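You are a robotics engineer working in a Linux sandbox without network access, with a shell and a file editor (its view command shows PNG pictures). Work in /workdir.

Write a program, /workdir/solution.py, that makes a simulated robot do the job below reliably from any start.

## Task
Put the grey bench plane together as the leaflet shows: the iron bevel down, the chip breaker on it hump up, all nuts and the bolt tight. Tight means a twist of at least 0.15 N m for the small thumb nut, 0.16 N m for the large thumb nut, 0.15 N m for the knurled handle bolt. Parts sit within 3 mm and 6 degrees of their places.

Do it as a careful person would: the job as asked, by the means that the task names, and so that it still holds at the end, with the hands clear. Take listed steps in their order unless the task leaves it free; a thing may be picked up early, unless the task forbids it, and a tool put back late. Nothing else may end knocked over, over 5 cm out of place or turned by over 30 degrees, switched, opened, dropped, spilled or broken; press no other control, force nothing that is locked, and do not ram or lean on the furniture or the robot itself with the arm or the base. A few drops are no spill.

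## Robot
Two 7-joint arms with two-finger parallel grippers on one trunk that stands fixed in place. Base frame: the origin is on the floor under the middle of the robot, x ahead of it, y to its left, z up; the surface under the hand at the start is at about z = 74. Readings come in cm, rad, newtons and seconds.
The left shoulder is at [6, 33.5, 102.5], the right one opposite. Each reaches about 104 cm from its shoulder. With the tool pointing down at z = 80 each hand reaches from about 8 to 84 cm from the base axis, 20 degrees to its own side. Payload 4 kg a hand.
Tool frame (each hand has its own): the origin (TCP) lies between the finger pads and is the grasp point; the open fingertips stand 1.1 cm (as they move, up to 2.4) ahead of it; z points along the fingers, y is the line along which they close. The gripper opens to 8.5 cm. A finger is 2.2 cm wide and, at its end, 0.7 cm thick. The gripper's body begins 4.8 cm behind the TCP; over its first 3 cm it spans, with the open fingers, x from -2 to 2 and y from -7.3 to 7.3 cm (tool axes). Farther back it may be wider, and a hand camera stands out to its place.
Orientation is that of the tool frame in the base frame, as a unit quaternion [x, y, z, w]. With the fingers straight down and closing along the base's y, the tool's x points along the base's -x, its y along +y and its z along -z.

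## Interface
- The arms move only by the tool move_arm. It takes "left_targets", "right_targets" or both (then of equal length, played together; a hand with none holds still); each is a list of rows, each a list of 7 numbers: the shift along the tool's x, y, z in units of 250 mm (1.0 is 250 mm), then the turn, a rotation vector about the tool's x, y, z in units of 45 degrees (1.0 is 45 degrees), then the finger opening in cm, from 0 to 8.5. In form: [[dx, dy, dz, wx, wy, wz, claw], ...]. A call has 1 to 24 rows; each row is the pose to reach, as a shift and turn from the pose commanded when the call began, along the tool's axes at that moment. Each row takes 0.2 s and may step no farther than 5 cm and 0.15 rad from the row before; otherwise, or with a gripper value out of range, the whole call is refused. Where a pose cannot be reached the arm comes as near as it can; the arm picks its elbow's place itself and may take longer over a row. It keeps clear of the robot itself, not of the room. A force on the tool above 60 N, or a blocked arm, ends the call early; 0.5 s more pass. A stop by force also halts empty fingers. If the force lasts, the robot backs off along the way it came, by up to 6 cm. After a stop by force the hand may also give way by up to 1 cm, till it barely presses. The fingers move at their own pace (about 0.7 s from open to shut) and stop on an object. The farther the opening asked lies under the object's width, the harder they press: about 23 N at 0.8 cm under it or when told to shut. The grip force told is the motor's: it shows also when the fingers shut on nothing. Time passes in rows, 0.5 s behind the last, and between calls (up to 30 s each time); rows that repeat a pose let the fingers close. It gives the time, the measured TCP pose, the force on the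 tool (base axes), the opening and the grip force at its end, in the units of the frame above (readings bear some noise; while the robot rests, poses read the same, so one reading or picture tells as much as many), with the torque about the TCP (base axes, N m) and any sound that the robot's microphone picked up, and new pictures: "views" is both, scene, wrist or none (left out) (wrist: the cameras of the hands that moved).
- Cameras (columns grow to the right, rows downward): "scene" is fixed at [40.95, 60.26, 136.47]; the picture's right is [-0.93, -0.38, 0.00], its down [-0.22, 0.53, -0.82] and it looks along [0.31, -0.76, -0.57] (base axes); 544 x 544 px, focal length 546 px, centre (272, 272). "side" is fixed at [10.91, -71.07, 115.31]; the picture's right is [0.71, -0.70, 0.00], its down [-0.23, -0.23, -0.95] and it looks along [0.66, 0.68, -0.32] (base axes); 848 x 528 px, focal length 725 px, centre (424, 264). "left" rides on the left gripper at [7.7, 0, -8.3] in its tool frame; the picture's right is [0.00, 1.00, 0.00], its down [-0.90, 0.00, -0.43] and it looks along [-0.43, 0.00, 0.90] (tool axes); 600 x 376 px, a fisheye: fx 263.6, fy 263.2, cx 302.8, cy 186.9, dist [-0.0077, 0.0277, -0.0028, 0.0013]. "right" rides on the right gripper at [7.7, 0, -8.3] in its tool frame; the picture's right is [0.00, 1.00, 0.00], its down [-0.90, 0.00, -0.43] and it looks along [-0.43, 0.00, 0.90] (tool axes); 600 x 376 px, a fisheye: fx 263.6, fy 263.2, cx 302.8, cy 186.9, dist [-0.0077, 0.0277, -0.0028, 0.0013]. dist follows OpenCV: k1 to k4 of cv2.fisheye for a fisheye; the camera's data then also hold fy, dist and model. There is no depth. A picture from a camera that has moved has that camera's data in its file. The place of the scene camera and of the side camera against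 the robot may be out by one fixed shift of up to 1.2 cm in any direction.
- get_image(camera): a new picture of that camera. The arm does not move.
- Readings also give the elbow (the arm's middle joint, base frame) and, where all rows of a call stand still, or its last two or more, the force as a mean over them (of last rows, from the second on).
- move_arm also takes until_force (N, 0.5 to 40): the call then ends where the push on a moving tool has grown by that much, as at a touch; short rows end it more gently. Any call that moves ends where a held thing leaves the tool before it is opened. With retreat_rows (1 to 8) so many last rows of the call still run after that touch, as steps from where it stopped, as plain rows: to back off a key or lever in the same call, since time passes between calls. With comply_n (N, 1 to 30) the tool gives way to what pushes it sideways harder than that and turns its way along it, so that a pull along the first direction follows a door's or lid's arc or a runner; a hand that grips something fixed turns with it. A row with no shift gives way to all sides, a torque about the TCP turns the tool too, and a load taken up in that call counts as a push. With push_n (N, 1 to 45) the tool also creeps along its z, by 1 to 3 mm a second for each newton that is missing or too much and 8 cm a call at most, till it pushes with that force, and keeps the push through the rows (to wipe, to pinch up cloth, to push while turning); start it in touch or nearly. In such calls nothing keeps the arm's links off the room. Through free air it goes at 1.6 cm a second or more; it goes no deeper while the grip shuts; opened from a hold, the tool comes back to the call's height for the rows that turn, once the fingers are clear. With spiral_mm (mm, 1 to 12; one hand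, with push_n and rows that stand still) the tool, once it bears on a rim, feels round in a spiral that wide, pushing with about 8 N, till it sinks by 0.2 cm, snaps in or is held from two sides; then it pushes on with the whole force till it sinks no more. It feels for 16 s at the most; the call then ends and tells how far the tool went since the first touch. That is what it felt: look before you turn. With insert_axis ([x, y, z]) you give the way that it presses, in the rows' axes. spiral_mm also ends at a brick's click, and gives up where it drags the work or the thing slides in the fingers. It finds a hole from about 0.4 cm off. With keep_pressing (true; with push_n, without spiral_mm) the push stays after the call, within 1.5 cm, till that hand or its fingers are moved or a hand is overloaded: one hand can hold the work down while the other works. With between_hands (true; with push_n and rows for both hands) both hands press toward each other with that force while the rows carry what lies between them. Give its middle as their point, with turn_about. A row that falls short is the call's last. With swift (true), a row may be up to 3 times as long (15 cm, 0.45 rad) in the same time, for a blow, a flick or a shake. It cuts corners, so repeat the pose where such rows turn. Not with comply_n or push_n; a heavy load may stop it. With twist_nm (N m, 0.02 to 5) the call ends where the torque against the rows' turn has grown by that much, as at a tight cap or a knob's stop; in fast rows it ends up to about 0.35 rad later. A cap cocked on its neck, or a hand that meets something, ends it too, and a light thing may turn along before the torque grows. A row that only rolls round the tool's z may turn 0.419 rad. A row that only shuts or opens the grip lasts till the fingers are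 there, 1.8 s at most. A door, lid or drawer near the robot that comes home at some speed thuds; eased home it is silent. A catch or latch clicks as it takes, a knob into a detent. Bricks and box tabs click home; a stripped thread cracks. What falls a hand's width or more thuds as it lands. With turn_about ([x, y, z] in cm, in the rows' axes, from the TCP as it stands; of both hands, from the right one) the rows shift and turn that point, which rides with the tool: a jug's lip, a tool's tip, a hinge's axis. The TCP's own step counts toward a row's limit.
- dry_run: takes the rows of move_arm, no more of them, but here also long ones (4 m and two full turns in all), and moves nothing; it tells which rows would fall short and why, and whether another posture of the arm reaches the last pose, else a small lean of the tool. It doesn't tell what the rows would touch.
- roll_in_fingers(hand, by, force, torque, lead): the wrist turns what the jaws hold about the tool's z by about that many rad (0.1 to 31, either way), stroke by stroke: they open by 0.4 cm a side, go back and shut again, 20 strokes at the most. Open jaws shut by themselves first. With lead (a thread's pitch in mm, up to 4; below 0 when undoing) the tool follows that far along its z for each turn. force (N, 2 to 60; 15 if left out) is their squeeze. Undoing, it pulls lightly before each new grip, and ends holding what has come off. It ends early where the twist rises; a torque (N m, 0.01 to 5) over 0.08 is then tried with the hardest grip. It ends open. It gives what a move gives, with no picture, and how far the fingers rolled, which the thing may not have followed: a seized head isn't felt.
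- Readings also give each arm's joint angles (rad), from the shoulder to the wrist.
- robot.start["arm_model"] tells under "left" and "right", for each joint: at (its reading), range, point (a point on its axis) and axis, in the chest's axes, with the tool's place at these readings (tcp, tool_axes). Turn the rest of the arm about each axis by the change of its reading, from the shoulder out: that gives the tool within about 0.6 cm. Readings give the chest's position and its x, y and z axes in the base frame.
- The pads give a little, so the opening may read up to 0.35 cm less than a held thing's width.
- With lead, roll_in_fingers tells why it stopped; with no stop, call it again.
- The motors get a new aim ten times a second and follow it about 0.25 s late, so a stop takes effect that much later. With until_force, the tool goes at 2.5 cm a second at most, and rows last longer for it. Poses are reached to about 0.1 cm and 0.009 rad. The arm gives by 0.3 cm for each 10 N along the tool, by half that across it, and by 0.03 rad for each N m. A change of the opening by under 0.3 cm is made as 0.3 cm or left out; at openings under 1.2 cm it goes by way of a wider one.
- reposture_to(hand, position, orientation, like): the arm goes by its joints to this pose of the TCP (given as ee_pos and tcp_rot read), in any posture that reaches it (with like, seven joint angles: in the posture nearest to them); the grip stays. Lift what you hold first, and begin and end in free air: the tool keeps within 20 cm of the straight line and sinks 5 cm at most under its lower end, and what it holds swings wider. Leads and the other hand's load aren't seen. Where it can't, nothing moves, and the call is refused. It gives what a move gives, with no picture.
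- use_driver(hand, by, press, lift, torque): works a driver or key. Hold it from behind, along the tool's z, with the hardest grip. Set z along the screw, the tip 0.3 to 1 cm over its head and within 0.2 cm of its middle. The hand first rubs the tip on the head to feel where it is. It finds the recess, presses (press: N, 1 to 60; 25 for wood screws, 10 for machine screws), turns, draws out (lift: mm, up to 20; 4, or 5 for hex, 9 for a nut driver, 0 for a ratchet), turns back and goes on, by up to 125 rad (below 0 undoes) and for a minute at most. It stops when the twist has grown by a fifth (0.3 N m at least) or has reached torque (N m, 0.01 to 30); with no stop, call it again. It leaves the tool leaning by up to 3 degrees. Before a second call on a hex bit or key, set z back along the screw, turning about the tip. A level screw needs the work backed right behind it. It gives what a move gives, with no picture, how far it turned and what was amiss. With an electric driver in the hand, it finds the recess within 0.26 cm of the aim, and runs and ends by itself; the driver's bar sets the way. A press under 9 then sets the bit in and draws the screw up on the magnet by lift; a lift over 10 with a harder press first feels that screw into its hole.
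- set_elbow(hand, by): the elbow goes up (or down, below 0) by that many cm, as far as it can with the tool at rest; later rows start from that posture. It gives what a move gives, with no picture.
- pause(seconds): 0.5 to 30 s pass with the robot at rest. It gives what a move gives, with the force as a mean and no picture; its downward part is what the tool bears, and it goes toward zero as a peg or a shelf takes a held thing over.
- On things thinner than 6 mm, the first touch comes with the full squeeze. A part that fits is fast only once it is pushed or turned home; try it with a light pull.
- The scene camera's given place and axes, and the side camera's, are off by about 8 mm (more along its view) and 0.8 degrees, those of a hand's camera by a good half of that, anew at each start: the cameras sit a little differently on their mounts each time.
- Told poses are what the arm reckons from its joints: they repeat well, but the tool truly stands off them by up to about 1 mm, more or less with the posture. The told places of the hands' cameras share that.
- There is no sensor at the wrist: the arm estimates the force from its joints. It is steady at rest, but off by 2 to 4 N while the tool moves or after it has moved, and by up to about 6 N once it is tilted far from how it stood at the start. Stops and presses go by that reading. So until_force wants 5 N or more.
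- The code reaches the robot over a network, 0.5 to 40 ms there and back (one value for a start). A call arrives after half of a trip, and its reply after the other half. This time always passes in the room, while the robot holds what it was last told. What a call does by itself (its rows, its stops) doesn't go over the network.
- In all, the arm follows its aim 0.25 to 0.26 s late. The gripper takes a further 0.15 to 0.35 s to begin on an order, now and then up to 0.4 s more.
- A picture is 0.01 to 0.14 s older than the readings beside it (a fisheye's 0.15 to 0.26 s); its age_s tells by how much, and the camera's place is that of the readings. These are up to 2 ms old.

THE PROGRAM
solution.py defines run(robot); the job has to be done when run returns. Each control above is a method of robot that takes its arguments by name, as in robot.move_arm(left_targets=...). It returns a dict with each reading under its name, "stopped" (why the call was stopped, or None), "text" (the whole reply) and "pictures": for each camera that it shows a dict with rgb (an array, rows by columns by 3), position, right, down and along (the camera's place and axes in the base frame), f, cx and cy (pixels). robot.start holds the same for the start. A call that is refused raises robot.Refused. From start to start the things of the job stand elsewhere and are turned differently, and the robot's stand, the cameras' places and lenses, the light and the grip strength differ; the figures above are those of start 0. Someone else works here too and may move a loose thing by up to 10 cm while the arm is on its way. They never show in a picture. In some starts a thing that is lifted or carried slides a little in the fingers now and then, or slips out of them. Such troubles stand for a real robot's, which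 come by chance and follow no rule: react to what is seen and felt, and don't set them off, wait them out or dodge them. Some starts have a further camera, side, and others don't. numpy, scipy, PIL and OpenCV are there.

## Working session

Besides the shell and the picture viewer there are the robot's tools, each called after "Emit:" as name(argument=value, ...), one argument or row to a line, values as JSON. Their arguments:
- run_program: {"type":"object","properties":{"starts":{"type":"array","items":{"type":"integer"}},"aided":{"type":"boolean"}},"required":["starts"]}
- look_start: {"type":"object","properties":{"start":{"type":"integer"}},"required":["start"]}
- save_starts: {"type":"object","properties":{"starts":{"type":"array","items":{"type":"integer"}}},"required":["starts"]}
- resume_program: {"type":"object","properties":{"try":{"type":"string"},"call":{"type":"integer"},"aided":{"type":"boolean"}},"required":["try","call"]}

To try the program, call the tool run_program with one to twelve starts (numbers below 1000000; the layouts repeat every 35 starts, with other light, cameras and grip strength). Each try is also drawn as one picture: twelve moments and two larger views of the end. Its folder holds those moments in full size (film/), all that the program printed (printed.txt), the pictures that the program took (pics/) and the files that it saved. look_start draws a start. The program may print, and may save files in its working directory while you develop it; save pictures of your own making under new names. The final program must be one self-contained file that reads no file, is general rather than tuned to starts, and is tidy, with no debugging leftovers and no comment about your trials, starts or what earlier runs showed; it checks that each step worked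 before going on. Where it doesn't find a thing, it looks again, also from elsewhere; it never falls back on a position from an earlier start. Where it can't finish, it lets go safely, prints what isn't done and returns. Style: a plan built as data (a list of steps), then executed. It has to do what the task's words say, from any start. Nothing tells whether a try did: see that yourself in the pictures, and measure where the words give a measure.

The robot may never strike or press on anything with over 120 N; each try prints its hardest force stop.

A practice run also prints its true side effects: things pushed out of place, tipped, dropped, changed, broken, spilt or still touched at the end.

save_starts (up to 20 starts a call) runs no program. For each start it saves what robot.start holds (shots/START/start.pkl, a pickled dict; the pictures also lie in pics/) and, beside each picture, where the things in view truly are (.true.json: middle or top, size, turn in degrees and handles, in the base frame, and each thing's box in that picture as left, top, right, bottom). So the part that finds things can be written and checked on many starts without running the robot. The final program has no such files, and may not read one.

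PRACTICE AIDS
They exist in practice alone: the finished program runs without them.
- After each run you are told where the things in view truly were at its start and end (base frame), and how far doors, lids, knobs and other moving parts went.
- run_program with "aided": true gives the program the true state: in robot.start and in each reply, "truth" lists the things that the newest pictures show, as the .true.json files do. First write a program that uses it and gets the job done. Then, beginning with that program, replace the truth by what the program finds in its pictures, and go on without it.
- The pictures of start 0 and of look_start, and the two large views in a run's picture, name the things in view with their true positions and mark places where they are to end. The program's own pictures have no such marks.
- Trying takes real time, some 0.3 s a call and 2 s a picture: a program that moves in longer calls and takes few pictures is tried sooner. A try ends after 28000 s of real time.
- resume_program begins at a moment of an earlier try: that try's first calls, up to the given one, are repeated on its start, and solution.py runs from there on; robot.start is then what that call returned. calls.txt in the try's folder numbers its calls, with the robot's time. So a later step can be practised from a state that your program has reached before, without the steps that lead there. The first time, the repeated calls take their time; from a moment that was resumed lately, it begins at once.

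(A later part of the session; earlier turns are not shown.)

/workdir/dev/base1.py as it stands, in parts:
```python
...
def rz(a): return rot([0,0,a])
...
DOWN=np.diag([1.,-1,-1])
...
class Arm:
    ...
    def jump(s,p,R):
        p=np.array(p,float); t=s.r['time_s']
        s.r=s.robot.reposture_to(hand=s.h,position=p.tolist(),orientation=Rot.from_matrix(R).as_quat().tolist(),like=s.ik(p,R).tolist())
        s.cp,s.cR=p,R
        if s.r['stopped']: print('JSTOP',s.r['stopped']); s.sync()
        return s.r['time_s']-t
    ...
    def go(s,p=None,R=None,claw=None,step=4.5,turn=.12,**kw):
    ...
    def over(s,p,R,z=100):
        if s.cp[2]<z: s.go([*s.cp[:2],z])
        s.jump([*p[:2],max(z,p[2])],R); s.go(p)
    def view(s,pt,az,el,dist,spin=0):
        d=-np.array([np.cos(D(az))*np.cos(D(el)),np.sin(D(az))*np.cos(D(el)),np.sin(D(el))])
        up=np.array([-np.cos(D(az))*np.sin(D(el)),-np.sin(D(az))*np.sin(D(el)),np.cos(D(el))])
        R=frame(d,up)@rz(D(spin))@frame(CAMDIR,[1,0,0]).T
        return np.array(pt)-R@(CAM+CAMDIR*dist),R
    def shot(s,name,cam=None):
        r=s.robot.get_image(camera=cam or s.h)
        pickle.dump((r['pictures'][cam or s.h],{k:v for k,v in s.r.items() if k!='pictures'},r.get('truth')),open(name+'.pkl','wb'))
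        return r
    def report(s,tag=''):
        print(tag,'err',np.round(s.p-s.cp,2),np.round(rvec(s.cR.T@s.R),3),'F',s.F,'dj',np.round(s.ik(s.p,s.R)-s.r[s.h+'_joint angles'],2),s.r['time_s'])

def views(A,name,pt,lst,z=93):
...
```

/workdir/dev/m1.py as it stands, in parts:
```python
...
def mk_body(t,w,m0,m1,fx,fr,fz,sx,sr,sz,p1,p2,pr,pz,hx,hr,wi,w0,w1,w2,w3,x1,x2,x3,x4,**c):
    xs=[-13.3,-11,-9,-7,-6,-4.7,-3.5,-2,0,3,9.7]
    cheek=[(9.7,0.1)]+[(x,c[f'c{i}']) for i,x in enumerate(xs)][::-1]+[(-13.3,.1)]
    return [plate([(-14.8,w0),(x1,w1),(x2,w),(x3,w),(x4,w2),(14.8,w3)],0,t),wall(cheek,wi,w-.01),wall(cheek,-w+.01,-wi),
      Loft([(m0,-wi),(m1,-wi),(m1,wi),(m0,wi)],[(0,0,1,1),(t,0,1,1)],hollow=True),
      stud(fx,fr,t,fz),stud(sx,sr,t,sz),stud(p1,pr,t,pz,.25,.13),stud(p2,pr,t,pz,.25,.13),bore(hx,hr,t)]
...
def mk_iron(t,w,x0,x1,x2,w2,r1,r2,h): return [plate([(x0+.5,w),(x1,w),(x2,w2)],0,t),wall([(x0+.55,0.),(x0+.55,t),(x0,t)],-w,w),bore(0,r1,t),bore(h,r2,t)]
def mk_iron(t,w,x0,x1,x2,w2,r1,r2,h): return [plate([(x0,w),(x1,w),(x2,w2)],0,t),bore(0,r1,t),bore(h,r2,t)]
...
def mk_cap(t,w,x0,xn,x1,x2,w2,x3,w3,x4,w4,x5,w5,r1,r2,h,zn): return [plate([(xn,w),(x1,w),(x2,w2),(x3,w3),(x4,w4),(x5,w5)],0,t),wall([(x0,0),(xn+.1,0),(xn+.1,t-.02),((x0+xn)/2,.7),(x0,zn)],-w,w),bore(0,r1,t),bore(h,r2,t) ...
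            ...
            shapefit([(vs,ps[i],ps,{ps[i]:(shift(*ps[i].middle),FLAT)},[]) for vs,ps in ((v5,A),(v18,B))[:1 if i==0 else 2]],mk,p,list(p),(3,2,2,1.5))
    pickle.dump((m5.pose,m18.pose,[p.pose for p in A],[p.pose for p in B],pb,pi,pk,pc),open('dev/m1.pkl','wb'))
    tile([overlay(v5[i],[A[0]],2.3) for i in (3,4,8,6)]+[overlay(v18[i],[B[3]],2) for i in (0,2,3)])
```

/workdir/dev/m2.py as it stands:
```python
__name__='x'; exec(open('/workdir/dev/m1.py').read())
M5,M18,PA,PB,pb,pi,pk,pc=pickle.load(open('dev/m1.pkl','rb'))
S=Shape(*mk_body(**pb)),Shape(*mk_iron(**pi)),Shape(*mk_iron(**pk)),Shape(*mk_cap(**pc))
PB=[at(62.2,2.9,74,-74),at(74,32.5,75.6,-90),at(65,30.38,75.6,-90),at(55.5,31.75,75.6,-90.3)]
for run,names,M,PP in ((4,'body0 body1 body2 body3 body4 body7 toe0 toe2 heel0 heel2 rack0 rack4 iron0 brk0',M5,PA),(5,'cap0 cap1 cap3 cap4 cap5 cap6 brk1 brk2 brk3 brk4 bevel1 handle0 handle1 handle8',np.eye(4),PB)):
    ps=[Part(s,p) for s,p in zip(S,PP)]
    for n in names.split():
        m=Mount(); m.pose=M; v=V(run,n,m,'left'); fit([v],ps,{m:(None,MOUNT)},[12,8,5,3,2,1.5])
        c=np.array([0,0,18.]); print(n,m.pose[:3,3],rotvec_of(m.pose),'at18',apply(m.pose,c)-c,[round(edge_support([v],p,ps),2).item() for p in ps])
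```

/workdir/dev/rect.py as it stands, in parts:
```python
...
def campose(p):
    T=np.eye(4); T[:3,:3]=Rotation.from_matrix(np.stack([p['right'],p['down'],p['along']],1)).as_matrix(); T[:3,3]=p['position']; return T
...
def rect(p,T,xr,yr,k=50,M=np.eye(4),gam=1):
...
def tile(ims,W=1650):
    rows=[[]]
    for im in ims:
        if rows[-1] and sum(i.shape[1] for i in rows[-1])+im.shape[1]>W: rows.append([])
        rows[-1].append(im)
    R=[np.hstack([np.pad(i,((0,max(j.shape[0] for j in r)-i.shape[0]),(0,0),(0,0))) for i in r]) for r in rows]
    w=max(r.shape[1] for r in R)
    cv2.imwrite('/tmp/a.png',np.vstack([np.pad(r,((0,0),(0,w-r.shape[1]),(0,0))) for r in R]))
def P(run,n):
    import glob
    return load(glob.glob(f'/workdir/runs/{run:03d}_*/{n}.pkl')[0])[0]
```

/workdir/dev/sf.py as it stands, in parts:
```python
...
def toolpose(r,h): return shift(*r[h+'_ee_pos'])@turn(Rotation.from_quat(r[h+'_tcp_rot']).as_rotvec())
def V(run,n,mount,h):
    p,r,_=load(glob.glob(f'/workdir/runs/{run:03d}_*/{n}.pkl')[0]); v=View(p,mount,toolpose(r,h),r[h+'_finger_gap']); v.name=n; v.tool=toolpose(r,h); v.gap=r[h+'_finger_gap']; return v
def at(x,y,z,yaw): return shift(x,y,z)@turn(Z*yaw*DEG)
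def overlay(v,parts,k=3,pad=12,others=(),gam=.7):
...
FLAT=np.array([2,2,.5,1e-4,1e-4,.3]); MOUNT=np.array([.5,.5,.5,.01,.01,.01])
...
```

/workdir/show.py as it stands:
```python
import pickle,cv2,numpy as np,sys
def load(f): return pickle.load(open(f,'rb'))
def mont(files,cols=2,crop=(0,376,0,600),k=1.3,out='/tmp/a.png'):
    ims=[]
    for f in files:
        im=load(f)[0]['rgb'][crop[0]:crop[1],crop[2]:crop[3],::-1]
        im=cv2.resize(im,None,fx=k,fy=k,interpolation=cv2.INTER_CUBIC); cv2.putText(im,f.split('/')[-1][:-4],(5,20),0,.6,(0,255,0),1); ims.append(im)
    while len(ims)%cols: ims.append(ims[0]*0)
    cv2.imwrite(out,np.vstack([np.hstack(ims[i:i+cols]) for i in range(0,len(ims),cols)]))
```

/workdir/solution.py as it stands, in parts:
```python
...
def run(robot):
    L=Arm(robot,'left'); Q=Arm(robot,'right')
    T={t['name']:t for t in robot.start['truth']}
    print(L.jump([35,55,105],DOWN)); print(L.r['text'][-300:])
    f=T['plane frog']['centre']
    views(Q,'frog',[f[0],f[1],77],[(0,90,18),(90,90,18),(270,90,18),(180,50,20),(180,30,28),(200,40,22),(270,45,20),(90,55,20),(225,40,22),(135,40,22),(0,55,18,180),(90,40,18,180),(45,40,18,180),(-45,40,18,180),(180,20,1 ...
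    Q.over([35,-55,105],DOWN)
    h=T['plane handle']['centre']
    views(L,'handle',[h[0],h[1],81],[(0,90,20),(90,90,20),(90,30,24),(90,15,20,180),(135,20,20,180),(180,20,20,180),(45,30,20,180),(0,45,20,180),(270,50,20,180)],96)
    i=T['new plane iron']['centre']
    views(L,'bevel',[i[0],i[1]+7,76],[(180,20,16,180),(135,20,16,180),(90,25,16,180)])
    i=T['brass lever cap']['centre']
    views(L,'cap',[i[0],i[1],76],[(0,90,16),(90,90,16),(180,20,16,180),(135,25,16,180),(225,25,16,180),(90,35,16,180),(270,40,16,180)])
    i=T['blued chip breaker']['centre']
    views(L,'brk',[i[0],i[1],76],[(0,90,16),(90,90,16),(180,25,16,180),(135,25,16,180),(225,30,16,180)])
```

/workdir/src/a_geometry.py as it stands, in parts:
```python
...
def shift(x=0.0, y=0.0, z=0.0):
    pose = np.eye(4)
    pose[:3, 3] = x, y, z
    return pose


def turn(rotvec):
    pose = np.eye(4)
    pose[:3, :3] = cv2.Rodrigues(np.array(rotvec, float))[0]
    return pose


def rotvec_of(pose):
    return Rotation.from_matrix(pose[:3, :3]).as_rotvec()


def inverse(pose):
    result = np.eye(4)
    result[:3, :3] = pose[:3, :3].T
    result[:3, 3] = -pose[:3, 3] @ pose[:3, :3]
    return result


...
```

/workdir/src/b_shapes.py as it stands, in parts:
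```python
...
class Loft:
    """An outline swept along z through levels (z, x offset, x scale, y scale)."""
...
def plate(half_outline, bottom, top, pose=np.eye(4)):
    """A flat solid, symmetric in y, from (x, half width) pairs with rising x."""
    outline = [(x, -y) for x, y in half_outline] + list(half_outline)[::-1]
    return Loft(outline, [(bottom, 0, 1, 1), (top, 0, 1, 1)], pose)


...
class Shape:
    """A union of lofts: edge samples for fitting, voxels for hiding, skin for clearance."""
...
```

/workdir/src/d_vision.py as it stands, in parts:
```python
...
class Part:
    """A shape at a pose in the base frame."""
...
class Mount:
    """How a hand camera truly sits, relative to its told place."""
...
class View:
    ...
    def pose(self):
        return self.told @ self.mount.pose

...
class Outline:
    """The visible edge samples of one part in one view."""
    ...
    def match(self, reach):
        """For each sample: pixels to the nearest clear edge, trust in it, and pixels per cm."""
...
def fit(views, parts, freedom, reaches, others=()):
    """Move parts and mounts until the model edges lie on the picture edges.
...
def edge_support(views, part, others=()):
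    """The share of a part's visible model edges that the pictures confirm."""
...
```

```bash
cd /workdir; sed -i 's/\[round(edge_support(\[v\],p,ps),2).item() for p in ps\]/np.round([edge_support([v],p,ps) for p in ps],2)/' dev/m2.py; python3 dev/m2.py
```

```text
body0 [0.09  0.089 0.154] [-0.002 -0.005 -0.002] at18 [0.002 0.117 0.154] [0.88 0.91 0.83 0.82]
body1 [0.056 0.099 0.155] [-0.001 -0.003 -0.001] at18 [0.005 0.114 0.155] [0.87 0.   0.57 0.23]
body2 [-0.03   0.034  0.143] [-0.002  0.    -0.002] at18 [-0.028  0.079  0.143] [0.91 0.85 0.76 0.53]
body3 [-0.024  0.124  0.047] [ 0.001  0.002 -0.002] at18 [0.003 0.114 0.047] [0.93 0.81 0.81 0.82]
body4 [-0.064  0.088  0.036] [ 0.     0.004 -0.002] at18 [0.006 0.081 0.036] [0.85 0.78 0.83 0.84]
body7 [ 0.015 -0.079  0.147] [-0.007 -0.003 -0.003] at18 [-0.038  0.039  0.147] [0.83 0.91 0.88 0.86]
toe0 [0.087 0.074 0.115] [-0.001 -0.003 -0.002] at18 [0.03  0.088 0.115] [0.89 0.93 0.93 0.92]
toe2 [0.023 0.062 0.16 ] [-0.002  0.    -0.001] at18 [0.031 0.107 0.16 ] [0.88 0.   0.71 0.  ]
heel0 [0.07  0.071 0.153] [-0.001 -0.004 -0.001] at18 [-0.003  0.096  0.153] [0.93 0.   0.   0.  ]
heel2 [0.015 0.079 0.032] [ 0.002 -0.001 -0.002] at18 [0.001 0.034 0.032] [0.85 0.   0.   0.  ]
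rack0 [0.033 0.042 0.105] [-0.002 -0.001 -0.002] at18 [0.017 0.086 0.105] [0.88 0.97 0.93 0.78]
rack4 [-0.002  0.072  0.127] [-0.002  0.002 -0.002] at18 [0.026 0.116 0.127] [0.68 0.91 0.9  0.93]
iron0 [0.032 0.032 0.133] [-0.003 -0.002 -0.002] at18 [0.003 0.09  0.133] [0.76 0.98 0.94 0.  ]
brk0 [0.019 0.057 0.106] [-0.002 -0.002 -0.002] at18 [-0.016  0.102  0.106] [0.86 0.93 0.94 0.82]
cap0 [ 0.502 -0.025 -0.06 ] [-0.003 -0.002  0.002] at18 [ 0.461  0.033 -0.06 ] [0.88 0.   0.82 0.89]
cap1 [ 0.447 -0.01   0.158] [-0.006  0.002  0.003] at18 [0.48  0.101 0.158] [0.85 0.77 0.88 0.87]
cap3 [ 0.397 -0.129  0.181] [-0.008  0.    -0.002] at18 [0.406 0.017 0.18 ] [0.8  0.79 0.61 0.67]
cap4 [0.516 0.027 0.104] [-0.007 -0.001  0.002] at18 [0.5   0.149 0.104] [0.69 0.76 0.65 0.73]
cap5 [ 0.26  -0.355  0.097] [-0.013 -0.002 -0.001] at18 [ 0.23  -0.128  0.095] [0.74 0.85 0.56 0.79]
cap6 [0.565 0.047 0.346] [-0.01   0.003  0.003] at18 [0.61  0.223 0.345] [0.   0.89 0.66 0.8 ]
brk1 [0.444 0.015 0.294] [-0.003  0.007  0.003] at18 [0.576 0.076 0.293] [0.82 0.9  0.92 0.81]
brk2 [ 0.542 -0.08   0.096] [-0.008  0.002 -0.   ] at18 [0.579 0.06  0.095] [0.77 0.87 0.59 0.72]
brk3 [ 0.423 -0.099  0.023] [-0.011  0.    -0.001] at18 [0.431 0.099 0.022] [0.81 0.88 0.58 0.79]
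brk4 [ 0.627 -0.129  0.333] [-0.011  0.     0.   ] at18 [0.633 0.076 0.332] [0.   0.86 0.71 0.81]
bevel1 [ 0.529 -0.209  0.092] [-0.007 -0.001 -0.   ] at18 [ 0.519 -0.089  0.092] [0.77 0.76 0.61 0.  ]
handle0 [ 0.522 -0.147  0.211] [-0.004  0.001  0.   ] at18 [ 0.549 -0.081  0.211] [0.88 0.   0.   0.85]
handle1 [ 0.422 -0.027  0.059] [-0.007  0.004 -0.007] at18 [0.495 0.103 0.058] [0.85 0.   0.   0.  ]
handle8 [ 0.489 -0.019  0.243] [-0.008  0.005 -0.003] at18 [0.575 0.121 0.242] [0.8  0.59 0.   0.62]
```

```bash
cd /workdir; sed -i "s/        r=s.robot.get_image(camera=cam or s.h)/        s.r=s.robot.pause(seconds=.5); r=s.robot.get_image(camera=cam or s.h)/" dev/base1.py; cat dev/base1.py > solution.py; cat >> solution.py <<'E'
def run(robot):
    L=Arm(robot,'left'); Q=Arm(robot,'right')
    T={t['name']:t for t in robot.start['truth']}
    Q.jump([35,-55,105],DOWN)
    b=T['grey plane body']['centre']
    L.jump([b[0],b[1],92],rz(-2.6)@DOWN)
    for i in range(5):
        L.shot(f'roll{i}'); L.report(f'roll{i}')
        if i<4: L.jump(L.cp,rz(1.1)@L.cR)
    L.over([42,2,86],DOWN,92)
    for g in (8.5,6.5,5,3,2,1,0):
        L.go(claw=g); L.shot(f'gap{g}'); print(g,L.r['left_finger_gap'],L.r['left_finger_force'],L.r['time_s'])
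    L.go(claw=8.5)
    for d in ([.03,0,0],[.03,0,0],[.03,0,0],[-.03,0,0],[-.03,0,0],[0,.03,0],[0,.03,0],[0,-.03,0],[0,0,-.03],[0,0,-.03],[0,0,-1],[0,0,-1],[0,0,0]):
        L.go(L.cp+d); L.report(str(d))
    L.over([48,3,100],rz(-1.57)@DOWN,100)
    L.jump([48,3,100],rz(1.57)@DOWN)
    p,R=Q.view([48,3,108],270,0,26,180); Q.jump(p,R)
    for g in (8.5,5,2):
        L.go(claw=g); L.shot(f'grip{g}','right')
    L.jump(L.cp,DOWN); L.shot('gripside','right')
    L.jump([35,55,105],DOWN)
    Q.jump([45,-25,100],DOWN)
    k=T['plane knob']['centre']
    views(Q,'knob',k,[(0,90,16),(180,20,17,180),(200,35,16,180),(270,30,17,180),(0,55,16,180)],96)
    k=T['knurled handle bolt']['centre']
    views(Q,'bolt',[k[0],k[1],84],[(90,90,18),(130,20,19,180),(90,20,19,180),(90,50,19,180)],98)
    Q.over([35,-55,105],DOWN); L.go(claw=8.5)
    views(L,'nut',[49,9,75],[(0,90,14),(180,25,15,180),(150,30,15,180),(0,55,14,180)])
    views(L,'big',T['large thumb nut']['centre'],[(0,90,14),(220,25,15,180),(140,25,15,180),(0,55,14,180)])
    views(L,'ring',T['steel knob ring']['centre'],[(0,90,14),(120,30,15,180),(0,55,14,180)])
    views(L,'cap',T['brass lever cap']['centre'],[(90,90,16),(140,25,16,180),(220,25,16,180)])
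E
```

```text
(no output)
```

Emit:
run_program(
  starts=[30],
  aided=true,
)

```text
start 30: the program crashed; ended at 6 s after 2 calls; force stops 0; side effects: none; picture: runs/006_start30/film.png
truly, at the start (base frame, cm): grey plane body middle [71.6, 5.3, 77.6], turned -94.0 degrees; plane frog middle [49.5, -21.8, 75.2], turned -90.0 degrees; plane handle middle [56.5, -26.4, 79.7], turned -78.0 degrees; new plane iron middle [69.0, 30.2, 75.7], turned -90.0 degrees; blued chip breaker middle [60.0, 30.1, 75.9], turned -90.0 degrees; brass lever cap middle [51.5, 28.3, 76.0], turned -90.0 degrees; steel knob ring middle [58.4, 5.1, 74.4], turned 149.0 degrees; plane knob middle [51.1, -6.1, 76.6], turned -66.0 degrees; small thumb nut middle [48.6, 8.9, 74.9], turned 118.0 degrees; knurled handle bolt middle [71.0, -28.5, 81.2], turned -90.0 degrees; large thumb nut middle [49.2, 18.6, 74.7], turned -84.0 degrees; small thumb nut middle [79.0, -11.5, 74.9], turned -9.0 degrees; wide chip breaker middle [52.0, -49.0, 75.6], turned -90.0 degrees
truly, at the end (base frame, cm): grey plane body middle [71.6, 5.3, 77.6], turned -94.0 degrees; plane frog middle [49.5, -21.8, 75.2], turned -90.0 degrees; plane handle middle [56.5, -26.4, 79.7], turned -78.0 degrees; new plane iron middle [69.0, 30.2, 75.7], turned -90.0 degrees; blued chip breaker middle [60.0, 30.1, 75.9], turned -90.0 degrees; brass lever cap middle [51.5, 28.3, 76.0], turned -90.0 degrees; steel knob ring middle [58.4, 5.1, 74.4], turned 149.0 degrees; plane knob middle [51.1, -6.1, 76.6], turned -66.0 degrees; small thumb nut middle [48.6, 8.9, 74.9], turned 118.0 degrees; knurled handle bolt middle [71.0, -28.5, 81.2], turned -90.0 degrees; large thumb nut middle [49.2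, 18.6, 74.7], turned -84.0 degrees; small thumb nut middle [79.0, -11.5, 74.9], turned -9.0 degrees; wide chip breaker middle [52.0, -49.0, 75.6], turned -90.0 degrees; narrow chip breaker middle [61.0, -49.0, 75.6], turned -90.0 degrees
Traceback (most recent call last):
  File "solution.py", line 99, in run
    L.jump([b[0],b[1],92],rz(-2.6)@DOWN)
    ~~~~~~^^^^^^^^^^^^^^^^^^^^^^^^^^^^^^
  File "solution.py", line 45, in jump
    s.r=s.robot.reposture_to(hand=s.h,position=p.tolist(),orientation=Rot.from_matrix(R).as_quat().tolist(),like=s.ik(p,R).tolist())
        ~~~~~~~~~~~~~~~~~~~~^^^^^^^^^^^^^^^^^^^^^^^^^^^^^^^^^^^^^^^^^^^^^^^^^^^^^^^^^^^^^^^^^^^^^^^^^^^^^^^^^^^^^^^^^^^^^^^^^^^^^^^^
Refused: it found no way there; nothing moved
```

```bash
cd /workdir; sed -i 's/L.jump(\[b\[0\],b\[1\],92\]/L.jump([66,8,90]/' solution.py
```

```text
(no output)
```

Emit:
run_program(
  starts=[30],
  aided=true,
)

```text
start 30: the program ran to its end; ended at 339 s after 180 calls; force stops 0; side effects: none; picture: runs/007_start30/film.png
truly, at the start (base frame, cm): grey plane body middle [71.6, 5.3, 77.6], turned -94.0 degrees; plane frog middle [49.5, -21.8, 75.2], turned -90.0 degrees; plane handle middle [56.5, -26.4, 79.7], turned -78.0 degrees; new plane iron middle [69.0, 30.2, 75.7], turned -90.0 degrees; blued chip breaker middle [60.0, 30.1, 75.9], turned -90.0 degrees; brass lever cap middle [51.5, 28.3, 76.0], turned -90.0 degrees; steel knob ring middle [58.4, 5.1, 74.4], turned 149.0 degrees; plane knob middle [51.1, -6.1, 76.6], turned -66.0 degrees; small thumb nut middle [48.6, 8.9, 74.9], turned 118.0 degrees; knurled handle bolt middle [71.0, -28.5, 81.2], turned -90.0 degrees; large thumb nut middle [49.2, 18.6, 74.7], turned -84.0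 degrees; small thumb nut middle [79.0, -11.5, 74.9], turned -9.0 degrees; wide chip breaker middle [52.0, -49.0, 75.6], turned -90.0 degrees
truly, at the end (base frame, cm): grey plane body middle [71.6, 5.3, 77.6], turned -94.0 degrees; plane frog middle [49.5, -21.8, 75.2], turned -90.0 degrees; plane handle middle [56.5, -26.4, 79.7], turned -78.0 degrees; new plane iron middle [69.0, 30.2, 75.7], turned -90.0 degrees; blued chip breaker middle [60.0, 30.1, 75.9], turned -90.0 degrees; brass lever cap middle [51.4, 28.3, 76.0], turned -90.0 degrees; steel knob ring middle [58.4, 5.1, 74.4], turned 149.0 degrees; plane knob middle [51.1, -6.1, 76.6], turned -66.0 degrees; small thumb nut middle [48.6, 8.9, 74.9], turned 118.0 degrees; knurled handle bolt middle [71.0, -28.5, 81.2], turned -90.0 degrees; large thumb nut middle [49.2, 18.6, 74.7], turned -84.0 degrees; small thumb nut middle [79.0, -11.5, 74.9], turned -9.0 degrees; wide chip breaker middle [52.0, -49.0, 75.6], turned -90.0 degrees; narrow chip breaker middle [61.0, -49.0, 75.6], turned -90.0 degrees
.001 -0.001] F [ 0.9 -0.7  1. ] dj [ 0.12 -0.    0.06  0.01 -0.06 -0.02 -0.03] 128.5
knob2 err [ 0.06 -0.03 -0.01] [-0.001  0.001 -0.004] F [-0.7 -0.5  1.1] dj [-0.2  -0.02 -0.36 -0.01  1.32  0.28 -1.33] 137.4
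knob3 err [-0.01  0.01 -0.02] [ 0.004 -0.001 -0.001] F [ 0.1 -1.1  1.7] dj [ 0.1  -0.    0.07  0.   -0.08  0.    0.01] 152.7
knob4 err [-0.02  0.02  0.04] [ 0.004 -0.001  0.004] F [-0.1 -1.9  0.4] dj [ 0.06 -0.    0.02  0.   -0.02 -0.01 -0.03] 159.2
bolt0 err [-0.05 -0.01  0.01] [ 0.003 -0.003 -0.005] F [ 1.4  1.2 -0.5] dj [ 0.03 -0.   -0.02  0.    0.02  0.01 -0.04] 167.1
bolt1 err [ 0.05 -0.01 -0.01] [-0.001 -0.003  0.001] F [-1.1 -0.6  1.8] dj [ 0.03 -0.   -0.04  0.    0.01  0.04 -0.04] 179.7
skip bolt (90, 20, 19, 180)
bolt3 err [-0.07 -0.    0.01] [-0.002  0.    -0.004] F [-0.7 -1.1  1.9] dj [ 0.05 -0.    0.04  0.   -0.03  0.01 -0.03] 187.2
nut0 err [0.04 0.03 0.06] [ 0.002 -0.001 -0.002] F [ 0.1 -4.  -0.6] dj [ 0.06 -0.    0.05  0.   -0.05 -0.   -0.01] 203.6
nut1 err [-0.06  0.    0.01] [0.001 0.001 0.002] F [ 1.4 -1.8  0.7] dj [ 0.24 -0.02  0.22  0.01 -0.01 -0.11 -0.11] 212.8
skip nut (150, 30, 15, 180)
nut3 err [-0.05  0.05  0.03] [ 0.004 -0.003  0.002] F [ 0.8 -1.7 -2.1] dj [ 0.06  0.    0.01  0.   -0.02 -0.   -0.03] 221.7
big0 err [-0.01 -0.01  0.05] [-0.003 -0.001  0.003] F [ 1.5 -2.9 -1.9] dj [ 0.09 -0.01  0.1   0.   -0.1  -0.    0.02] 235.5
big1 err [-0.02  0.01 -0.02] [-0.001 -0.    -0.   ] F [ 2.  -0.8 -1.7] dj [-0.03  0.   -0.13 -0.    0.01  0.1  -0.07] 245.2
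big2 err [-0.03  0.05  0.01] [ 0.     0.002 -0.002] F [ 0.6 -1.5  0.1] dj [-0.19 -0.02 -0.39 -0.01 -0.29 -0.18  0.25] 256.9
big3 err [-0.05  0.01 -0.03] [ 0.004 -0.001  0.002] F [ 1.  -1.9 -1.1] dj [ 0.04  0.   -0.02  0.    0.   -0.   -0.06] 265.9
ring0 err [-0.01  0.03 -0.02] [ 0.001 -0.005 -0.   ] F [ 0.6 -0.8 -2.4] dj [ 0.04 -0.    0.    0.   -0.01 -0.01 -0.03] 277.5
ring1 err [-0.05  0.04  0.03] [-0.003 -0.002  0.   ] F [ 1.3 -1.7 -0.5] dj [ 0.3  -0.04  0.36  0.01 -0.32  0.21  0.16] 294.4
ring2 err [-0.03 -0.02  0.04] [-0.004  0.001  0.004] F [ 1.6 -2.6  0.4] dj [ 0.04 -0.    0.    0.   -0.01 -0.   -0.03] 302.7
cap0 err [-0.03 -0.02  0.  ] [-0.001 -0.001 -0.   ] F [ 2.4 -1.3 -0.8] dj [ 0.08 -0.    0.04  0.   -0.05 -0.01 -0.01] 314.2
cap1 err [ 0.02  0.02 -0.01] [ 0.003 -0.003  0.002] F [ 1.2 -3.   0.2] dj [-0.04  0.   -0.16 -0.   -0.13 -0.1   0.07] 327.4
cap2 err [ 0.02  0.02 -0.02] [ 0.003  0.003 -0.001] F [ 0.3 -1.6  0.7] dj [-0.12 -0.01 -0.26 -0.   -0.01  0.18 -0.03] 338.8
```

```bash
cd /workdir; head -25 runs/007_start30/printed.txt | sed 's/dj.*//' ; python3 - <<'E'
exec(open('dev/rect.py').read())
def im(n,k,c=(0,376,0,600),g=.7): return cv2.resize((255*(P(7,n)['rgb'][c[0]:c[1],c[2]:c[3],::-1]/255)**g).astype(np.uint8),None,fx=k,fy=k,interpolation=cv2.INTER_CUBIC)
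T=shift(48,3,100)@turn(X*np.pi/2)
tile([im('gap8.5',2,(200,376,40,560)),im('gap2',2,(200,376,150,450))]+[rect(P(7,n),T,(-10,11),(-3,24),19,gam=.6) for n in ('grip8.5','grip5','grip2','gripside')])
E
```

```text
roll0 err [ 0.01 -0.02  0.03] [-0.001  0.004  0.005] F [-0.5 -1.8 -1.9] 
roll1 err [-0.02 -0.01  0.04] [-0.001  0.001  0.001] F [-0.1 -0.5 -1.6] 
roll2 err [ 0.01  0.05 -0.01] [-0.004  0.001  0.003] F [ 1.5 -2.2 -0.7] 
roll3 err [ 0.02  0.05 -0.03] [-0.003 -0.003  0.004] F [-0.7 -3.8 -2.4] 
roll4 err [ 0.02  0.04 -0.02] [-0.002 -0.003  0.004] F [ 1.  -1.9 -3. ] 
8.5 8.52 0.0 39.1
6.5 6.52 0.1 41.3
5 5.04 0.1 43.5
3 3.04 0.0 45.7
2 2.04 0.1 47.9
1 1.04 0.0 50.0
0 0.0 31.8 52.2
[0.03, 0, 0] err [-0.04  0.04 -0.01] [ 0.    -0.002 -0.002] F [ 0.2 -2.7  2.3] 
[0.03, 0, 0] err [ 0.02  0.01 -0.03] [ 0.    -0.002 -0.002] F [-0.2 -3.8  1.9] 
[0.03, 0, 0] err [-0.05 -0.01  0.  ] [ 0.    -0.002 -0.002] F [ 0.  -3.6  1.7] 
[-0.03, 0, 0] err [-0.02 -0.01  0.  ] [ 0.    -0.002 -0.002] F [ 0.2 -3.8  1.9] 
[-0.03, 0, 0] err [ 0.01 -0.01  0.  ] [ 0.    -0.002 -0.002] F [ 0.1 -3.6  1.7] 
[0, 0.03, 0] err [ 0.01 -0.04  0.  ] [ 0.    -0.002 -0.002] F [ 0.4 -3.6  1.8] 
[0, 0.03, 0] err [-0.05  0.02 -0.01] [ 0.    -0.002 -0.002] F [ 0.1 -5.2  1.1] 
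[0, -0.03, 0] err [-0.04  0.04 -0.01] [ 0.    -0.002 -0.002] F [ 0.2 -5.2  1.1] 
[0, 0, -0.03] err [-0.04  0.04  0.02] [ 0.    -0.002 -0.002] F [ 0.4 -5.1  1.1] 
[0, 0, -0.03] err [-0.04  0.04  0.05] [ 0.    -0.002 -0.002] F [ 0.2 -5.1  1.1] 
[0, 0, -1] err [-0.01  0.03  0.  ] [ 0.    -0.002 -0.002] F [ 0.6 -3.5 -1.2] 
[0, 0, -1] err [ 0.   -0.03 -0.04] [ 0.    -0.002 -0.002] F [-0.8 -2.6  0.6] 
[0, 0, 0] err [-0.01 -0.02  0.  ] [ 0.    -0.002 -0.002] F [-0.9 -2.5  0.6] 
```

View /tmp/a.png

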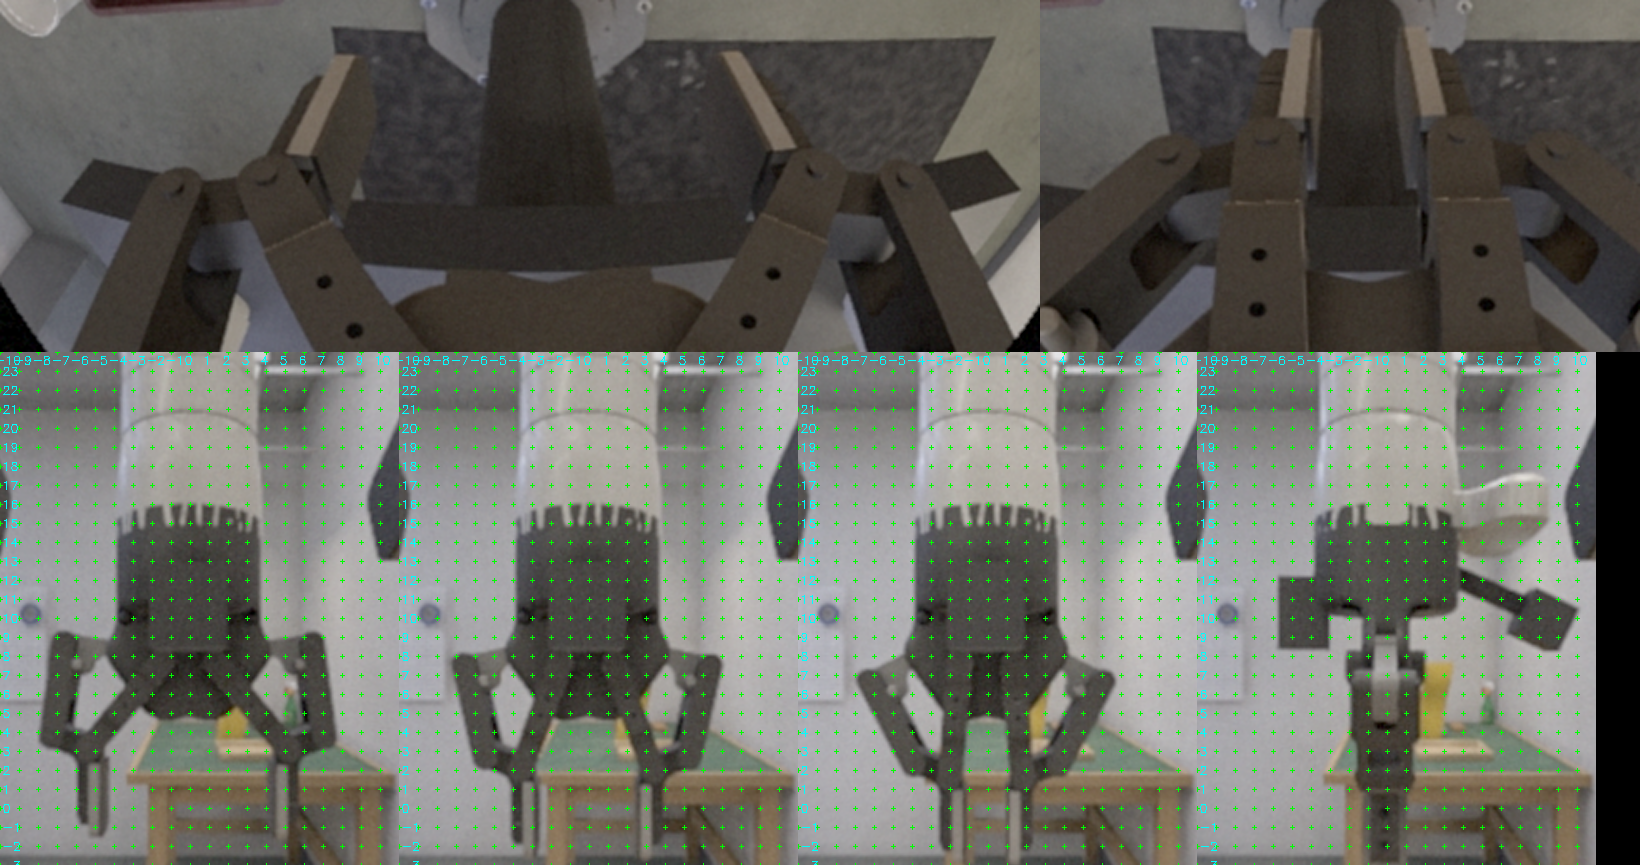

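```bash
cd /workdir
cat > dev/m3.py <<'E'
__name__='x'; exec(open('/workdir/dev/m1.py').read())
M5,M18,PA,PB,pb,pi,pk,pc=pickle.load(open('dev/m1.pkl','rb'))
S=Shape(*mk_body(**pb)),Shape(*mk_iron(**pi)),Shape(*mk_iron(**pk)),Shape(*mk_cap(**pc))
def fr(ps,m=None): return {**{p:(shift(*p.middle),FLAT) for p in ps},**({m:(None,MOUNT)} if m else {})}
ps=[Part(S[0],at(71.6,5.3,74,-94)),Part(S[1],at(69,32.5,75.6,-90)),Part(S[2],at(60,30.38,75.6,-90))]
m30=Mount(); vs=[V(7,f'roll{i}',m30,'left') for i in range(5)]
fit(vs,ps,fr(ps,m30),[12,8,5,3,2,1.5,1.5]); print(m30.pose[:3,3],rotvec_of(m30.pose),[p.pose[:3,3] for p in ps],[edge_support([v],ps[0]) for v in vs])
def tip(g): return 1.1+np.sqrt(5.72**2-(3.77-(8.5-g)/2)**2)-4.3
def mk_pad(w,t,l): return [plate([(-w,t/2),(w,t/2)],-l,0)]
pad=Shape(*mk_pad(1.1,.65,3.75))
m5=Mount(); m5.pose=M5
ims=[]
for v in vs+[V(7,f'gap{g}',m30,'left') for g in (8.5,6.5,5,3,2,1)]+[V(4,n,m5,'left') for n in 'body0 body3 heel0 toe0'.split()]:
    out=[];pp=[]
    for s in (-1,1):
        p=Part(pad,v.tool@shift(0,s*(v.gap/2+.325),tip(v.gap))); T0=p.pose
        fit([v],[],{p:(p.pose,FLAT)},[]); v.usable[:]=1
        fit([v],[p],{p:(p.pose,np.array([.3,.3,.3,1e-4,1e-4,1e-4]))},[5,3,2,1.5]); out+=[(inverse(T0)@p.pose)[:3,3],round(edge_support([v],p),2)]; pp.append(p)
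    print(v.name,*out)
    if v.name in('roll1','gap2','heel0'): ims.append(overlay(v,pp,4))
tile(ims)
pickle.dump(m30.pose,open('dev/m3.pkl','wb'))
E
python3 dev/m3.py
```

```text
[-0.316 -0.007 -0.815] [-0.001  0.002  0.001] [array([71.566,  5.295, 73.653]), array([68.962, 32.554, 75.385]), array([59.93 , 30.422, 75.33 ])] [np.float32(0.84072065), np.float32(0.8180162), np.float32(0.84992313), np.float32(0.8249089), np.float32(0.87986183)]
roll0 [0.028 0.016 0.322] 0.54 [0.06  0.025 0.116] 0.46
roll1 [0.053 0.014 0.084] 0.45 [ 0.059 -0.01   0.098] 0.48
roll2 [0.07  0.061 0.058] 0.48 [0.038 0.036 0.293] 0.54
roll3 [0.072 0.035 0.068] 0.56 [0.067 0.031 0.277] 0.54
roll4 [0.062 0.012 0.08 ] 0.56 [ 0.059 -0.001  0.111] 0.46
gap8.5 [0.044 0.034 0.064] 0.26 [ 0.088 -0.     0.052] 0.25
gap6.5 [ 0.014  0.011 -0.046] 0.27 [ 0.125 -0.013  0.156] 0.27
gap5 [ 0.044  0.031 -0.158] 0.38 [ 0.102 -0.002  0.168] 0.32
gap3 [0.154 0.056 0.049] 0.55 [ 0.148 -0.005  0.103] 0.45
gap2 [ 0.059  0.036 -0.124] 0.6 [0.136 0.005 0.113] 0.5
gap1 [ 0.035  0.032 -0.112] 0.48 [ 0.025  0.027 -0.084] 0.51
body0 [-0.016  0.04   0.087] 0.69 [0.014 0.07  0.058] 0.76
body3 [-0.104  0.022  0.046] 0.79 [-0.082  0.045  0.021] 0.83
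heel0 [-0.037 -0.006  0.066] 0.68 [-0.033  0.022  0.057] 0.77
toe0 [-0.091 -0.022  0.084] 0.67 [-0.067 -0.004  0.055] 0.76
```

View /tmp/a.png

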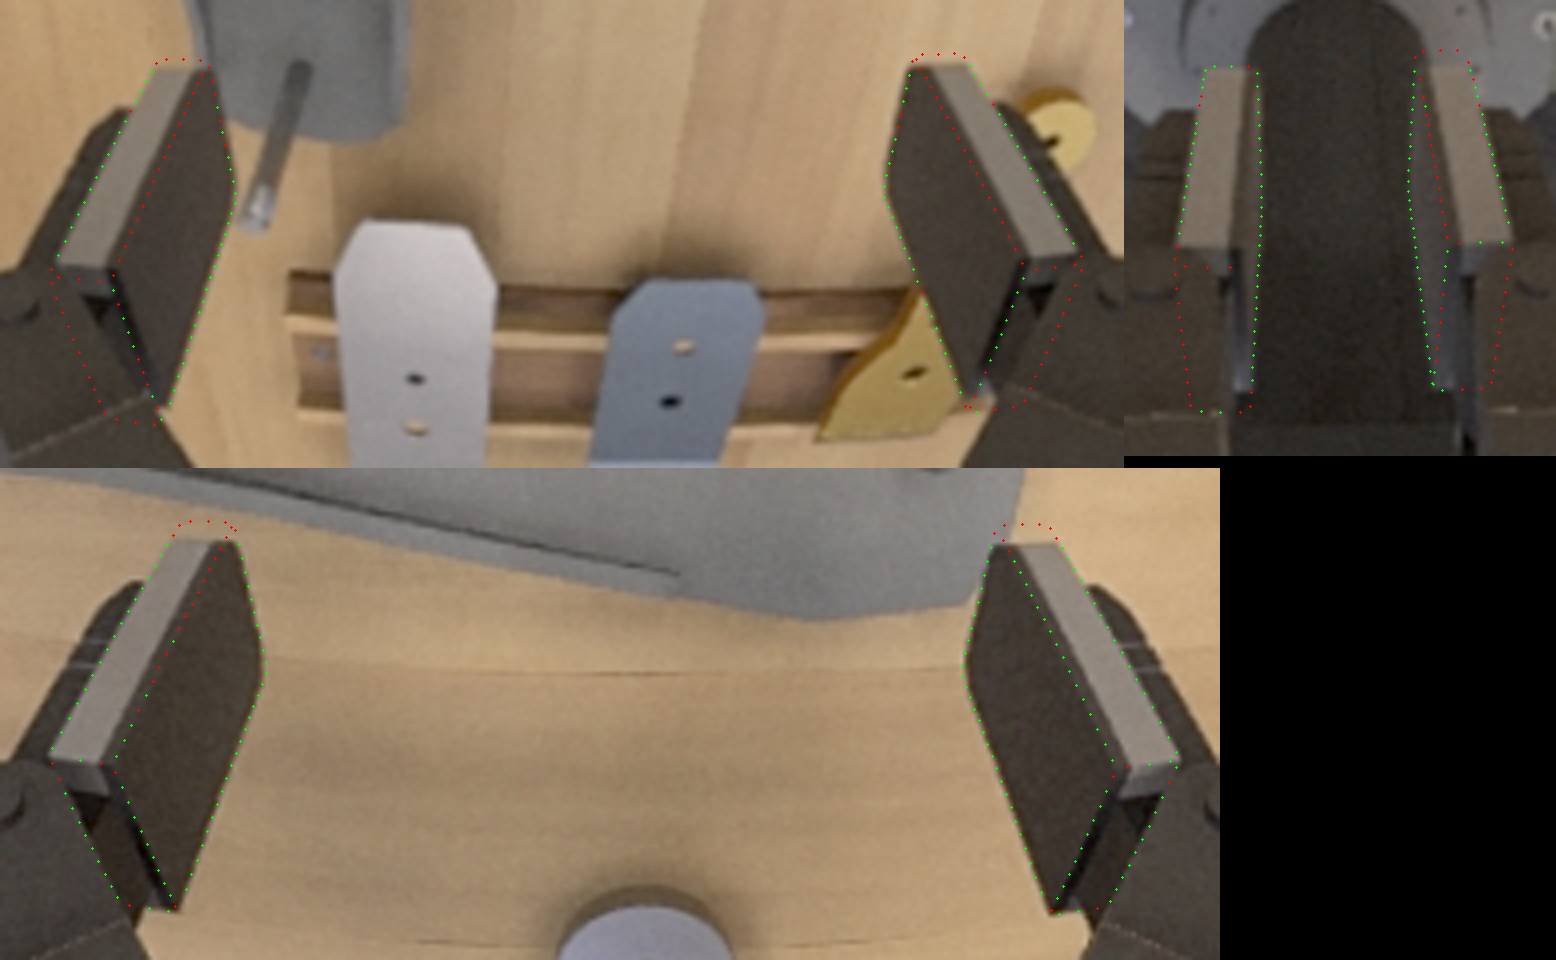

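```bash
cd /workdir; cat > dev/m3.py <<'E'
__name__='x'; exec(open('/workdir/dev/m1.py').read())
for s in (0,1,5,18,30):
    d=pickle.load(open(f'shots/{s}/start.pkl','rb'))
    for h in ('left','right'):
        T=inverse(toolpose(d,h))@campose(d['pictures'][h]); p=d['pictures'][h]
        if h=='left':print(s,T[:3,3],rotvec_of(T),p['f'],p['cx'],p['dist'])
M5,M18,PA,PB,pb,pi,pk,pc=pickle.load(open('dev/m1.pkl','rb'))
S=Shape(*mk_body(**pb)),Shape(*mk_iron(**pi)),Shape(*mk_iron(**pk)),Shape(*mk_cap(**pc))
FLAT[2]=1e-4
def fr(ps,m=None): return {**{p:(shift(*p.middle),FLAT) for p in ps},**({m:(None,MOUNT)} if m else {})}
ps=[Part(S[0],at(71.6,5.3,74,-94)),Part(S[1],at(69,32.5,75.6,-90)),Part(S[2],at(60,30.38,75.6,-90))]
m30=Mount(); vs=[V(7,f'roll{i}',m30,'left') for i in range(5)]
fit(vs,ps,fr(ps,m30),[12,8,5,3,2,1.5,1.5]); print(m30.pose[:3,3],rotvec_of(m30.pose),[p.pose[:3,3] for p in ps])
v2=vs+[V(7,n,m30,'left') for n in 'nut0 nut1 nut3 big0 big1 big2 big3 ring0 ring1 ring2 cap0 cap1 cap2'.split()]
FLAT[2]=.3; keep=m30.pose
fit(v2,ps,fr(ps,m30),[5,3,2,1.5,1.5]); print(m30.pose[:3,3],rotvec_of(m30.pose),[p.pose[:3,3] for p in ps])
def tip(g): return 1.1+np.sqrt(5.72**2-(3.77-(8.5-g)/2)**2)-4.3
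m5=Mount(); m5.pose=M5
v5=[V(4,n,m5,'left') for n in 'body0 body3 heel0 toe0 body7 toe2'.split()]
ims=[]
for views in (vs,v5,[V(7,'gap2',m30,'left')],[V(7,'gap5',m30,'left')]):
    g=np.mean([v.gap for v in views]); pp=[]
    for s in (-1,1):
        q=np.array([-1.1,1.1,0.03,.6,-3.75,-.2])
        def mk(q): return Loft([(q[0],min(s*q[2:4])),(q[1],min(s*q[2:4])),(q[1],max(s*q[2:4])),(q[0],max(s*q[2:4]))],[(q[4],0,1,1),(q[5],0,1,1)])
        for reach in (5,3,2,2,1.5,1.5):
            sh=Shape(mk(q)); H=np.diag(1/np.array([.2,.001,.2,.2,.2,.2])**2); b=np.zeros(6)
            for v in views:
                v.usable[:]=1; p=Part(sh,v.tool@shift(0,s*g/2,tip(g))); o=Outline(v,p); m,t,sl=o.match(reach); sl=sl@p.pose[:3,:3]; Pn=o.points*[1,s,1]; sl=sl*[1,s,1]
                t=t*~((Pn[:,2]<q[4]+.01)&(Pn[:,0]<q[1]-.01))
                J=np.stack([sl[:,k//2]*(abs(Pn[:,k//2]-q[k])<1e-4) for k in range(6)],1); w=t/(reach**2+12*m*m)*4
                H+=J.T@(J*w[:,None]); b+=J.T@(m*w)
            q=q+np.linalg.solve(H,b)
        print(round(g,2),s,q); pp.append(p)
    ims.append(overlay(v,pp,3))
tile(ims)
pickle.dump(m30.pose,open('dev/m3.pkl','wb'))
E
python3 dev/m3.py
cat > dev/m4.py <<'E'
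__name__='x'; exec(open('/workdir/dev/m1.py').read())
M5,M18,PA,PB,pb,pi,pk,pc=pickle.load(open('dev/m1.pkl','rb')); M30=pickle.load(open('dev/m3.pkl','rb'))
M18=shift(.47,-.07,.17)@turn([-.007,.002,0])
side=turn(X*np.pi/2)
def face(run,n,x,y,xr,yr,k,M=np.eye(4)):
    p=P(run,n); d=p['position'][:2]-[x,y]; return rect(p,at(x,y,74,np.degrees(np.arctan2(d[1],d[0]))+90)@side,xr,yr,k,M,.7)
tile([rect(P(5,'handle3'),at(49.5,5.7,74,2)@side,(-5,5),(-1,13),40,M18,.7),rect(P(5,'frog10'),at(54.5+2.6,-21.8,74,-90)@side,(-6,7),(-1,9),40,gam=.45),
 face(7,'bolt1',71,-28.5,(-3,3),(2,15),40),face(7,'knob1',51.1,-6.1,(-3,3),(-1,7),60),face(7,'nut1',48.6,8.9,(-2,2),(-1,3),80,M30),face(7,'big1',49.2,18.6,(-2,2),(-1,3),80,M30),face(7,'ring1',58.4,5.1,(-2,2),(-1,3),80,M30),
 rect(P(5,'frog13'),at(54.5+2.6,-21.8,74,-90)@side,(-6,7),(-1,8),40,gam=.45)])
E
python3 dev/m4.py
```

```text
0 [ 7.657  0.035 -8.215] [-0.349 -0.347  1.543] 263.6 302.8 [-0.008  0.028 -0.003  0.001]
1 [ 7.7   0.   -8.23] [-0.347 -0.348  1.545] 263.6 302.8 [-0.008  0.028 -0.003  0.001]
5 [ 7.66  0.   -8.24] [-0.348 -0.348  1.542] 263.6 302.8 [-0.008  0.028 -0.003  0.001]
18 [ 7.67   0.005 -8.18 ] [-0.346 -0.349  1.543] 263.6 302.8 [-0.008  0.028 -0.003  0.001]
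30 [ 7.674  0.03  -8.225] [-0.347 -0.349  1.544] 263.6 302.8 [-0.008  0.028 -0.003  0.001]
[-0.314  0.137 -1.123] [-0.001  0.002  0.002] [array([71.564,  5.291, 74.   ]), array([68.963, 32.596, 75.6  ]), array([59.921, 30.48 , 75.6  ])]
[-0.292  0.129 -1.032] [0.    0.001 0.002] [array([71.559,  5.284, 73.946]), array([68.974, 32.555, 75.56 ]), array([59.985, 30.366, 75.625])]
8.52 -1 [-1.402  1.1    0.127  0.643 -3.691  0.373]
8.52 1 [-1.361  1.1    0.177  0.695 -3.681  0.361]
8.53 -1 [-1.381  1.1    0.099  0.607 -3.724  0.253]
8.53 1 [-1.369  1.1    0.144  0.652 -3.744  0.252]
2.04 -1 [-0.878  1.1   -0.06   0.628 -3.775 -0.339]
2.04 1 [-1.058  1.1    0.019  0.699 -3.757 -0.121]
5.04 -1 [-1.709  1.1    0.106  0.626 -3.73  -0.108]
5.04 1 [-1.552  1.1    0.179  0.695 -3.745 -0.257]
```

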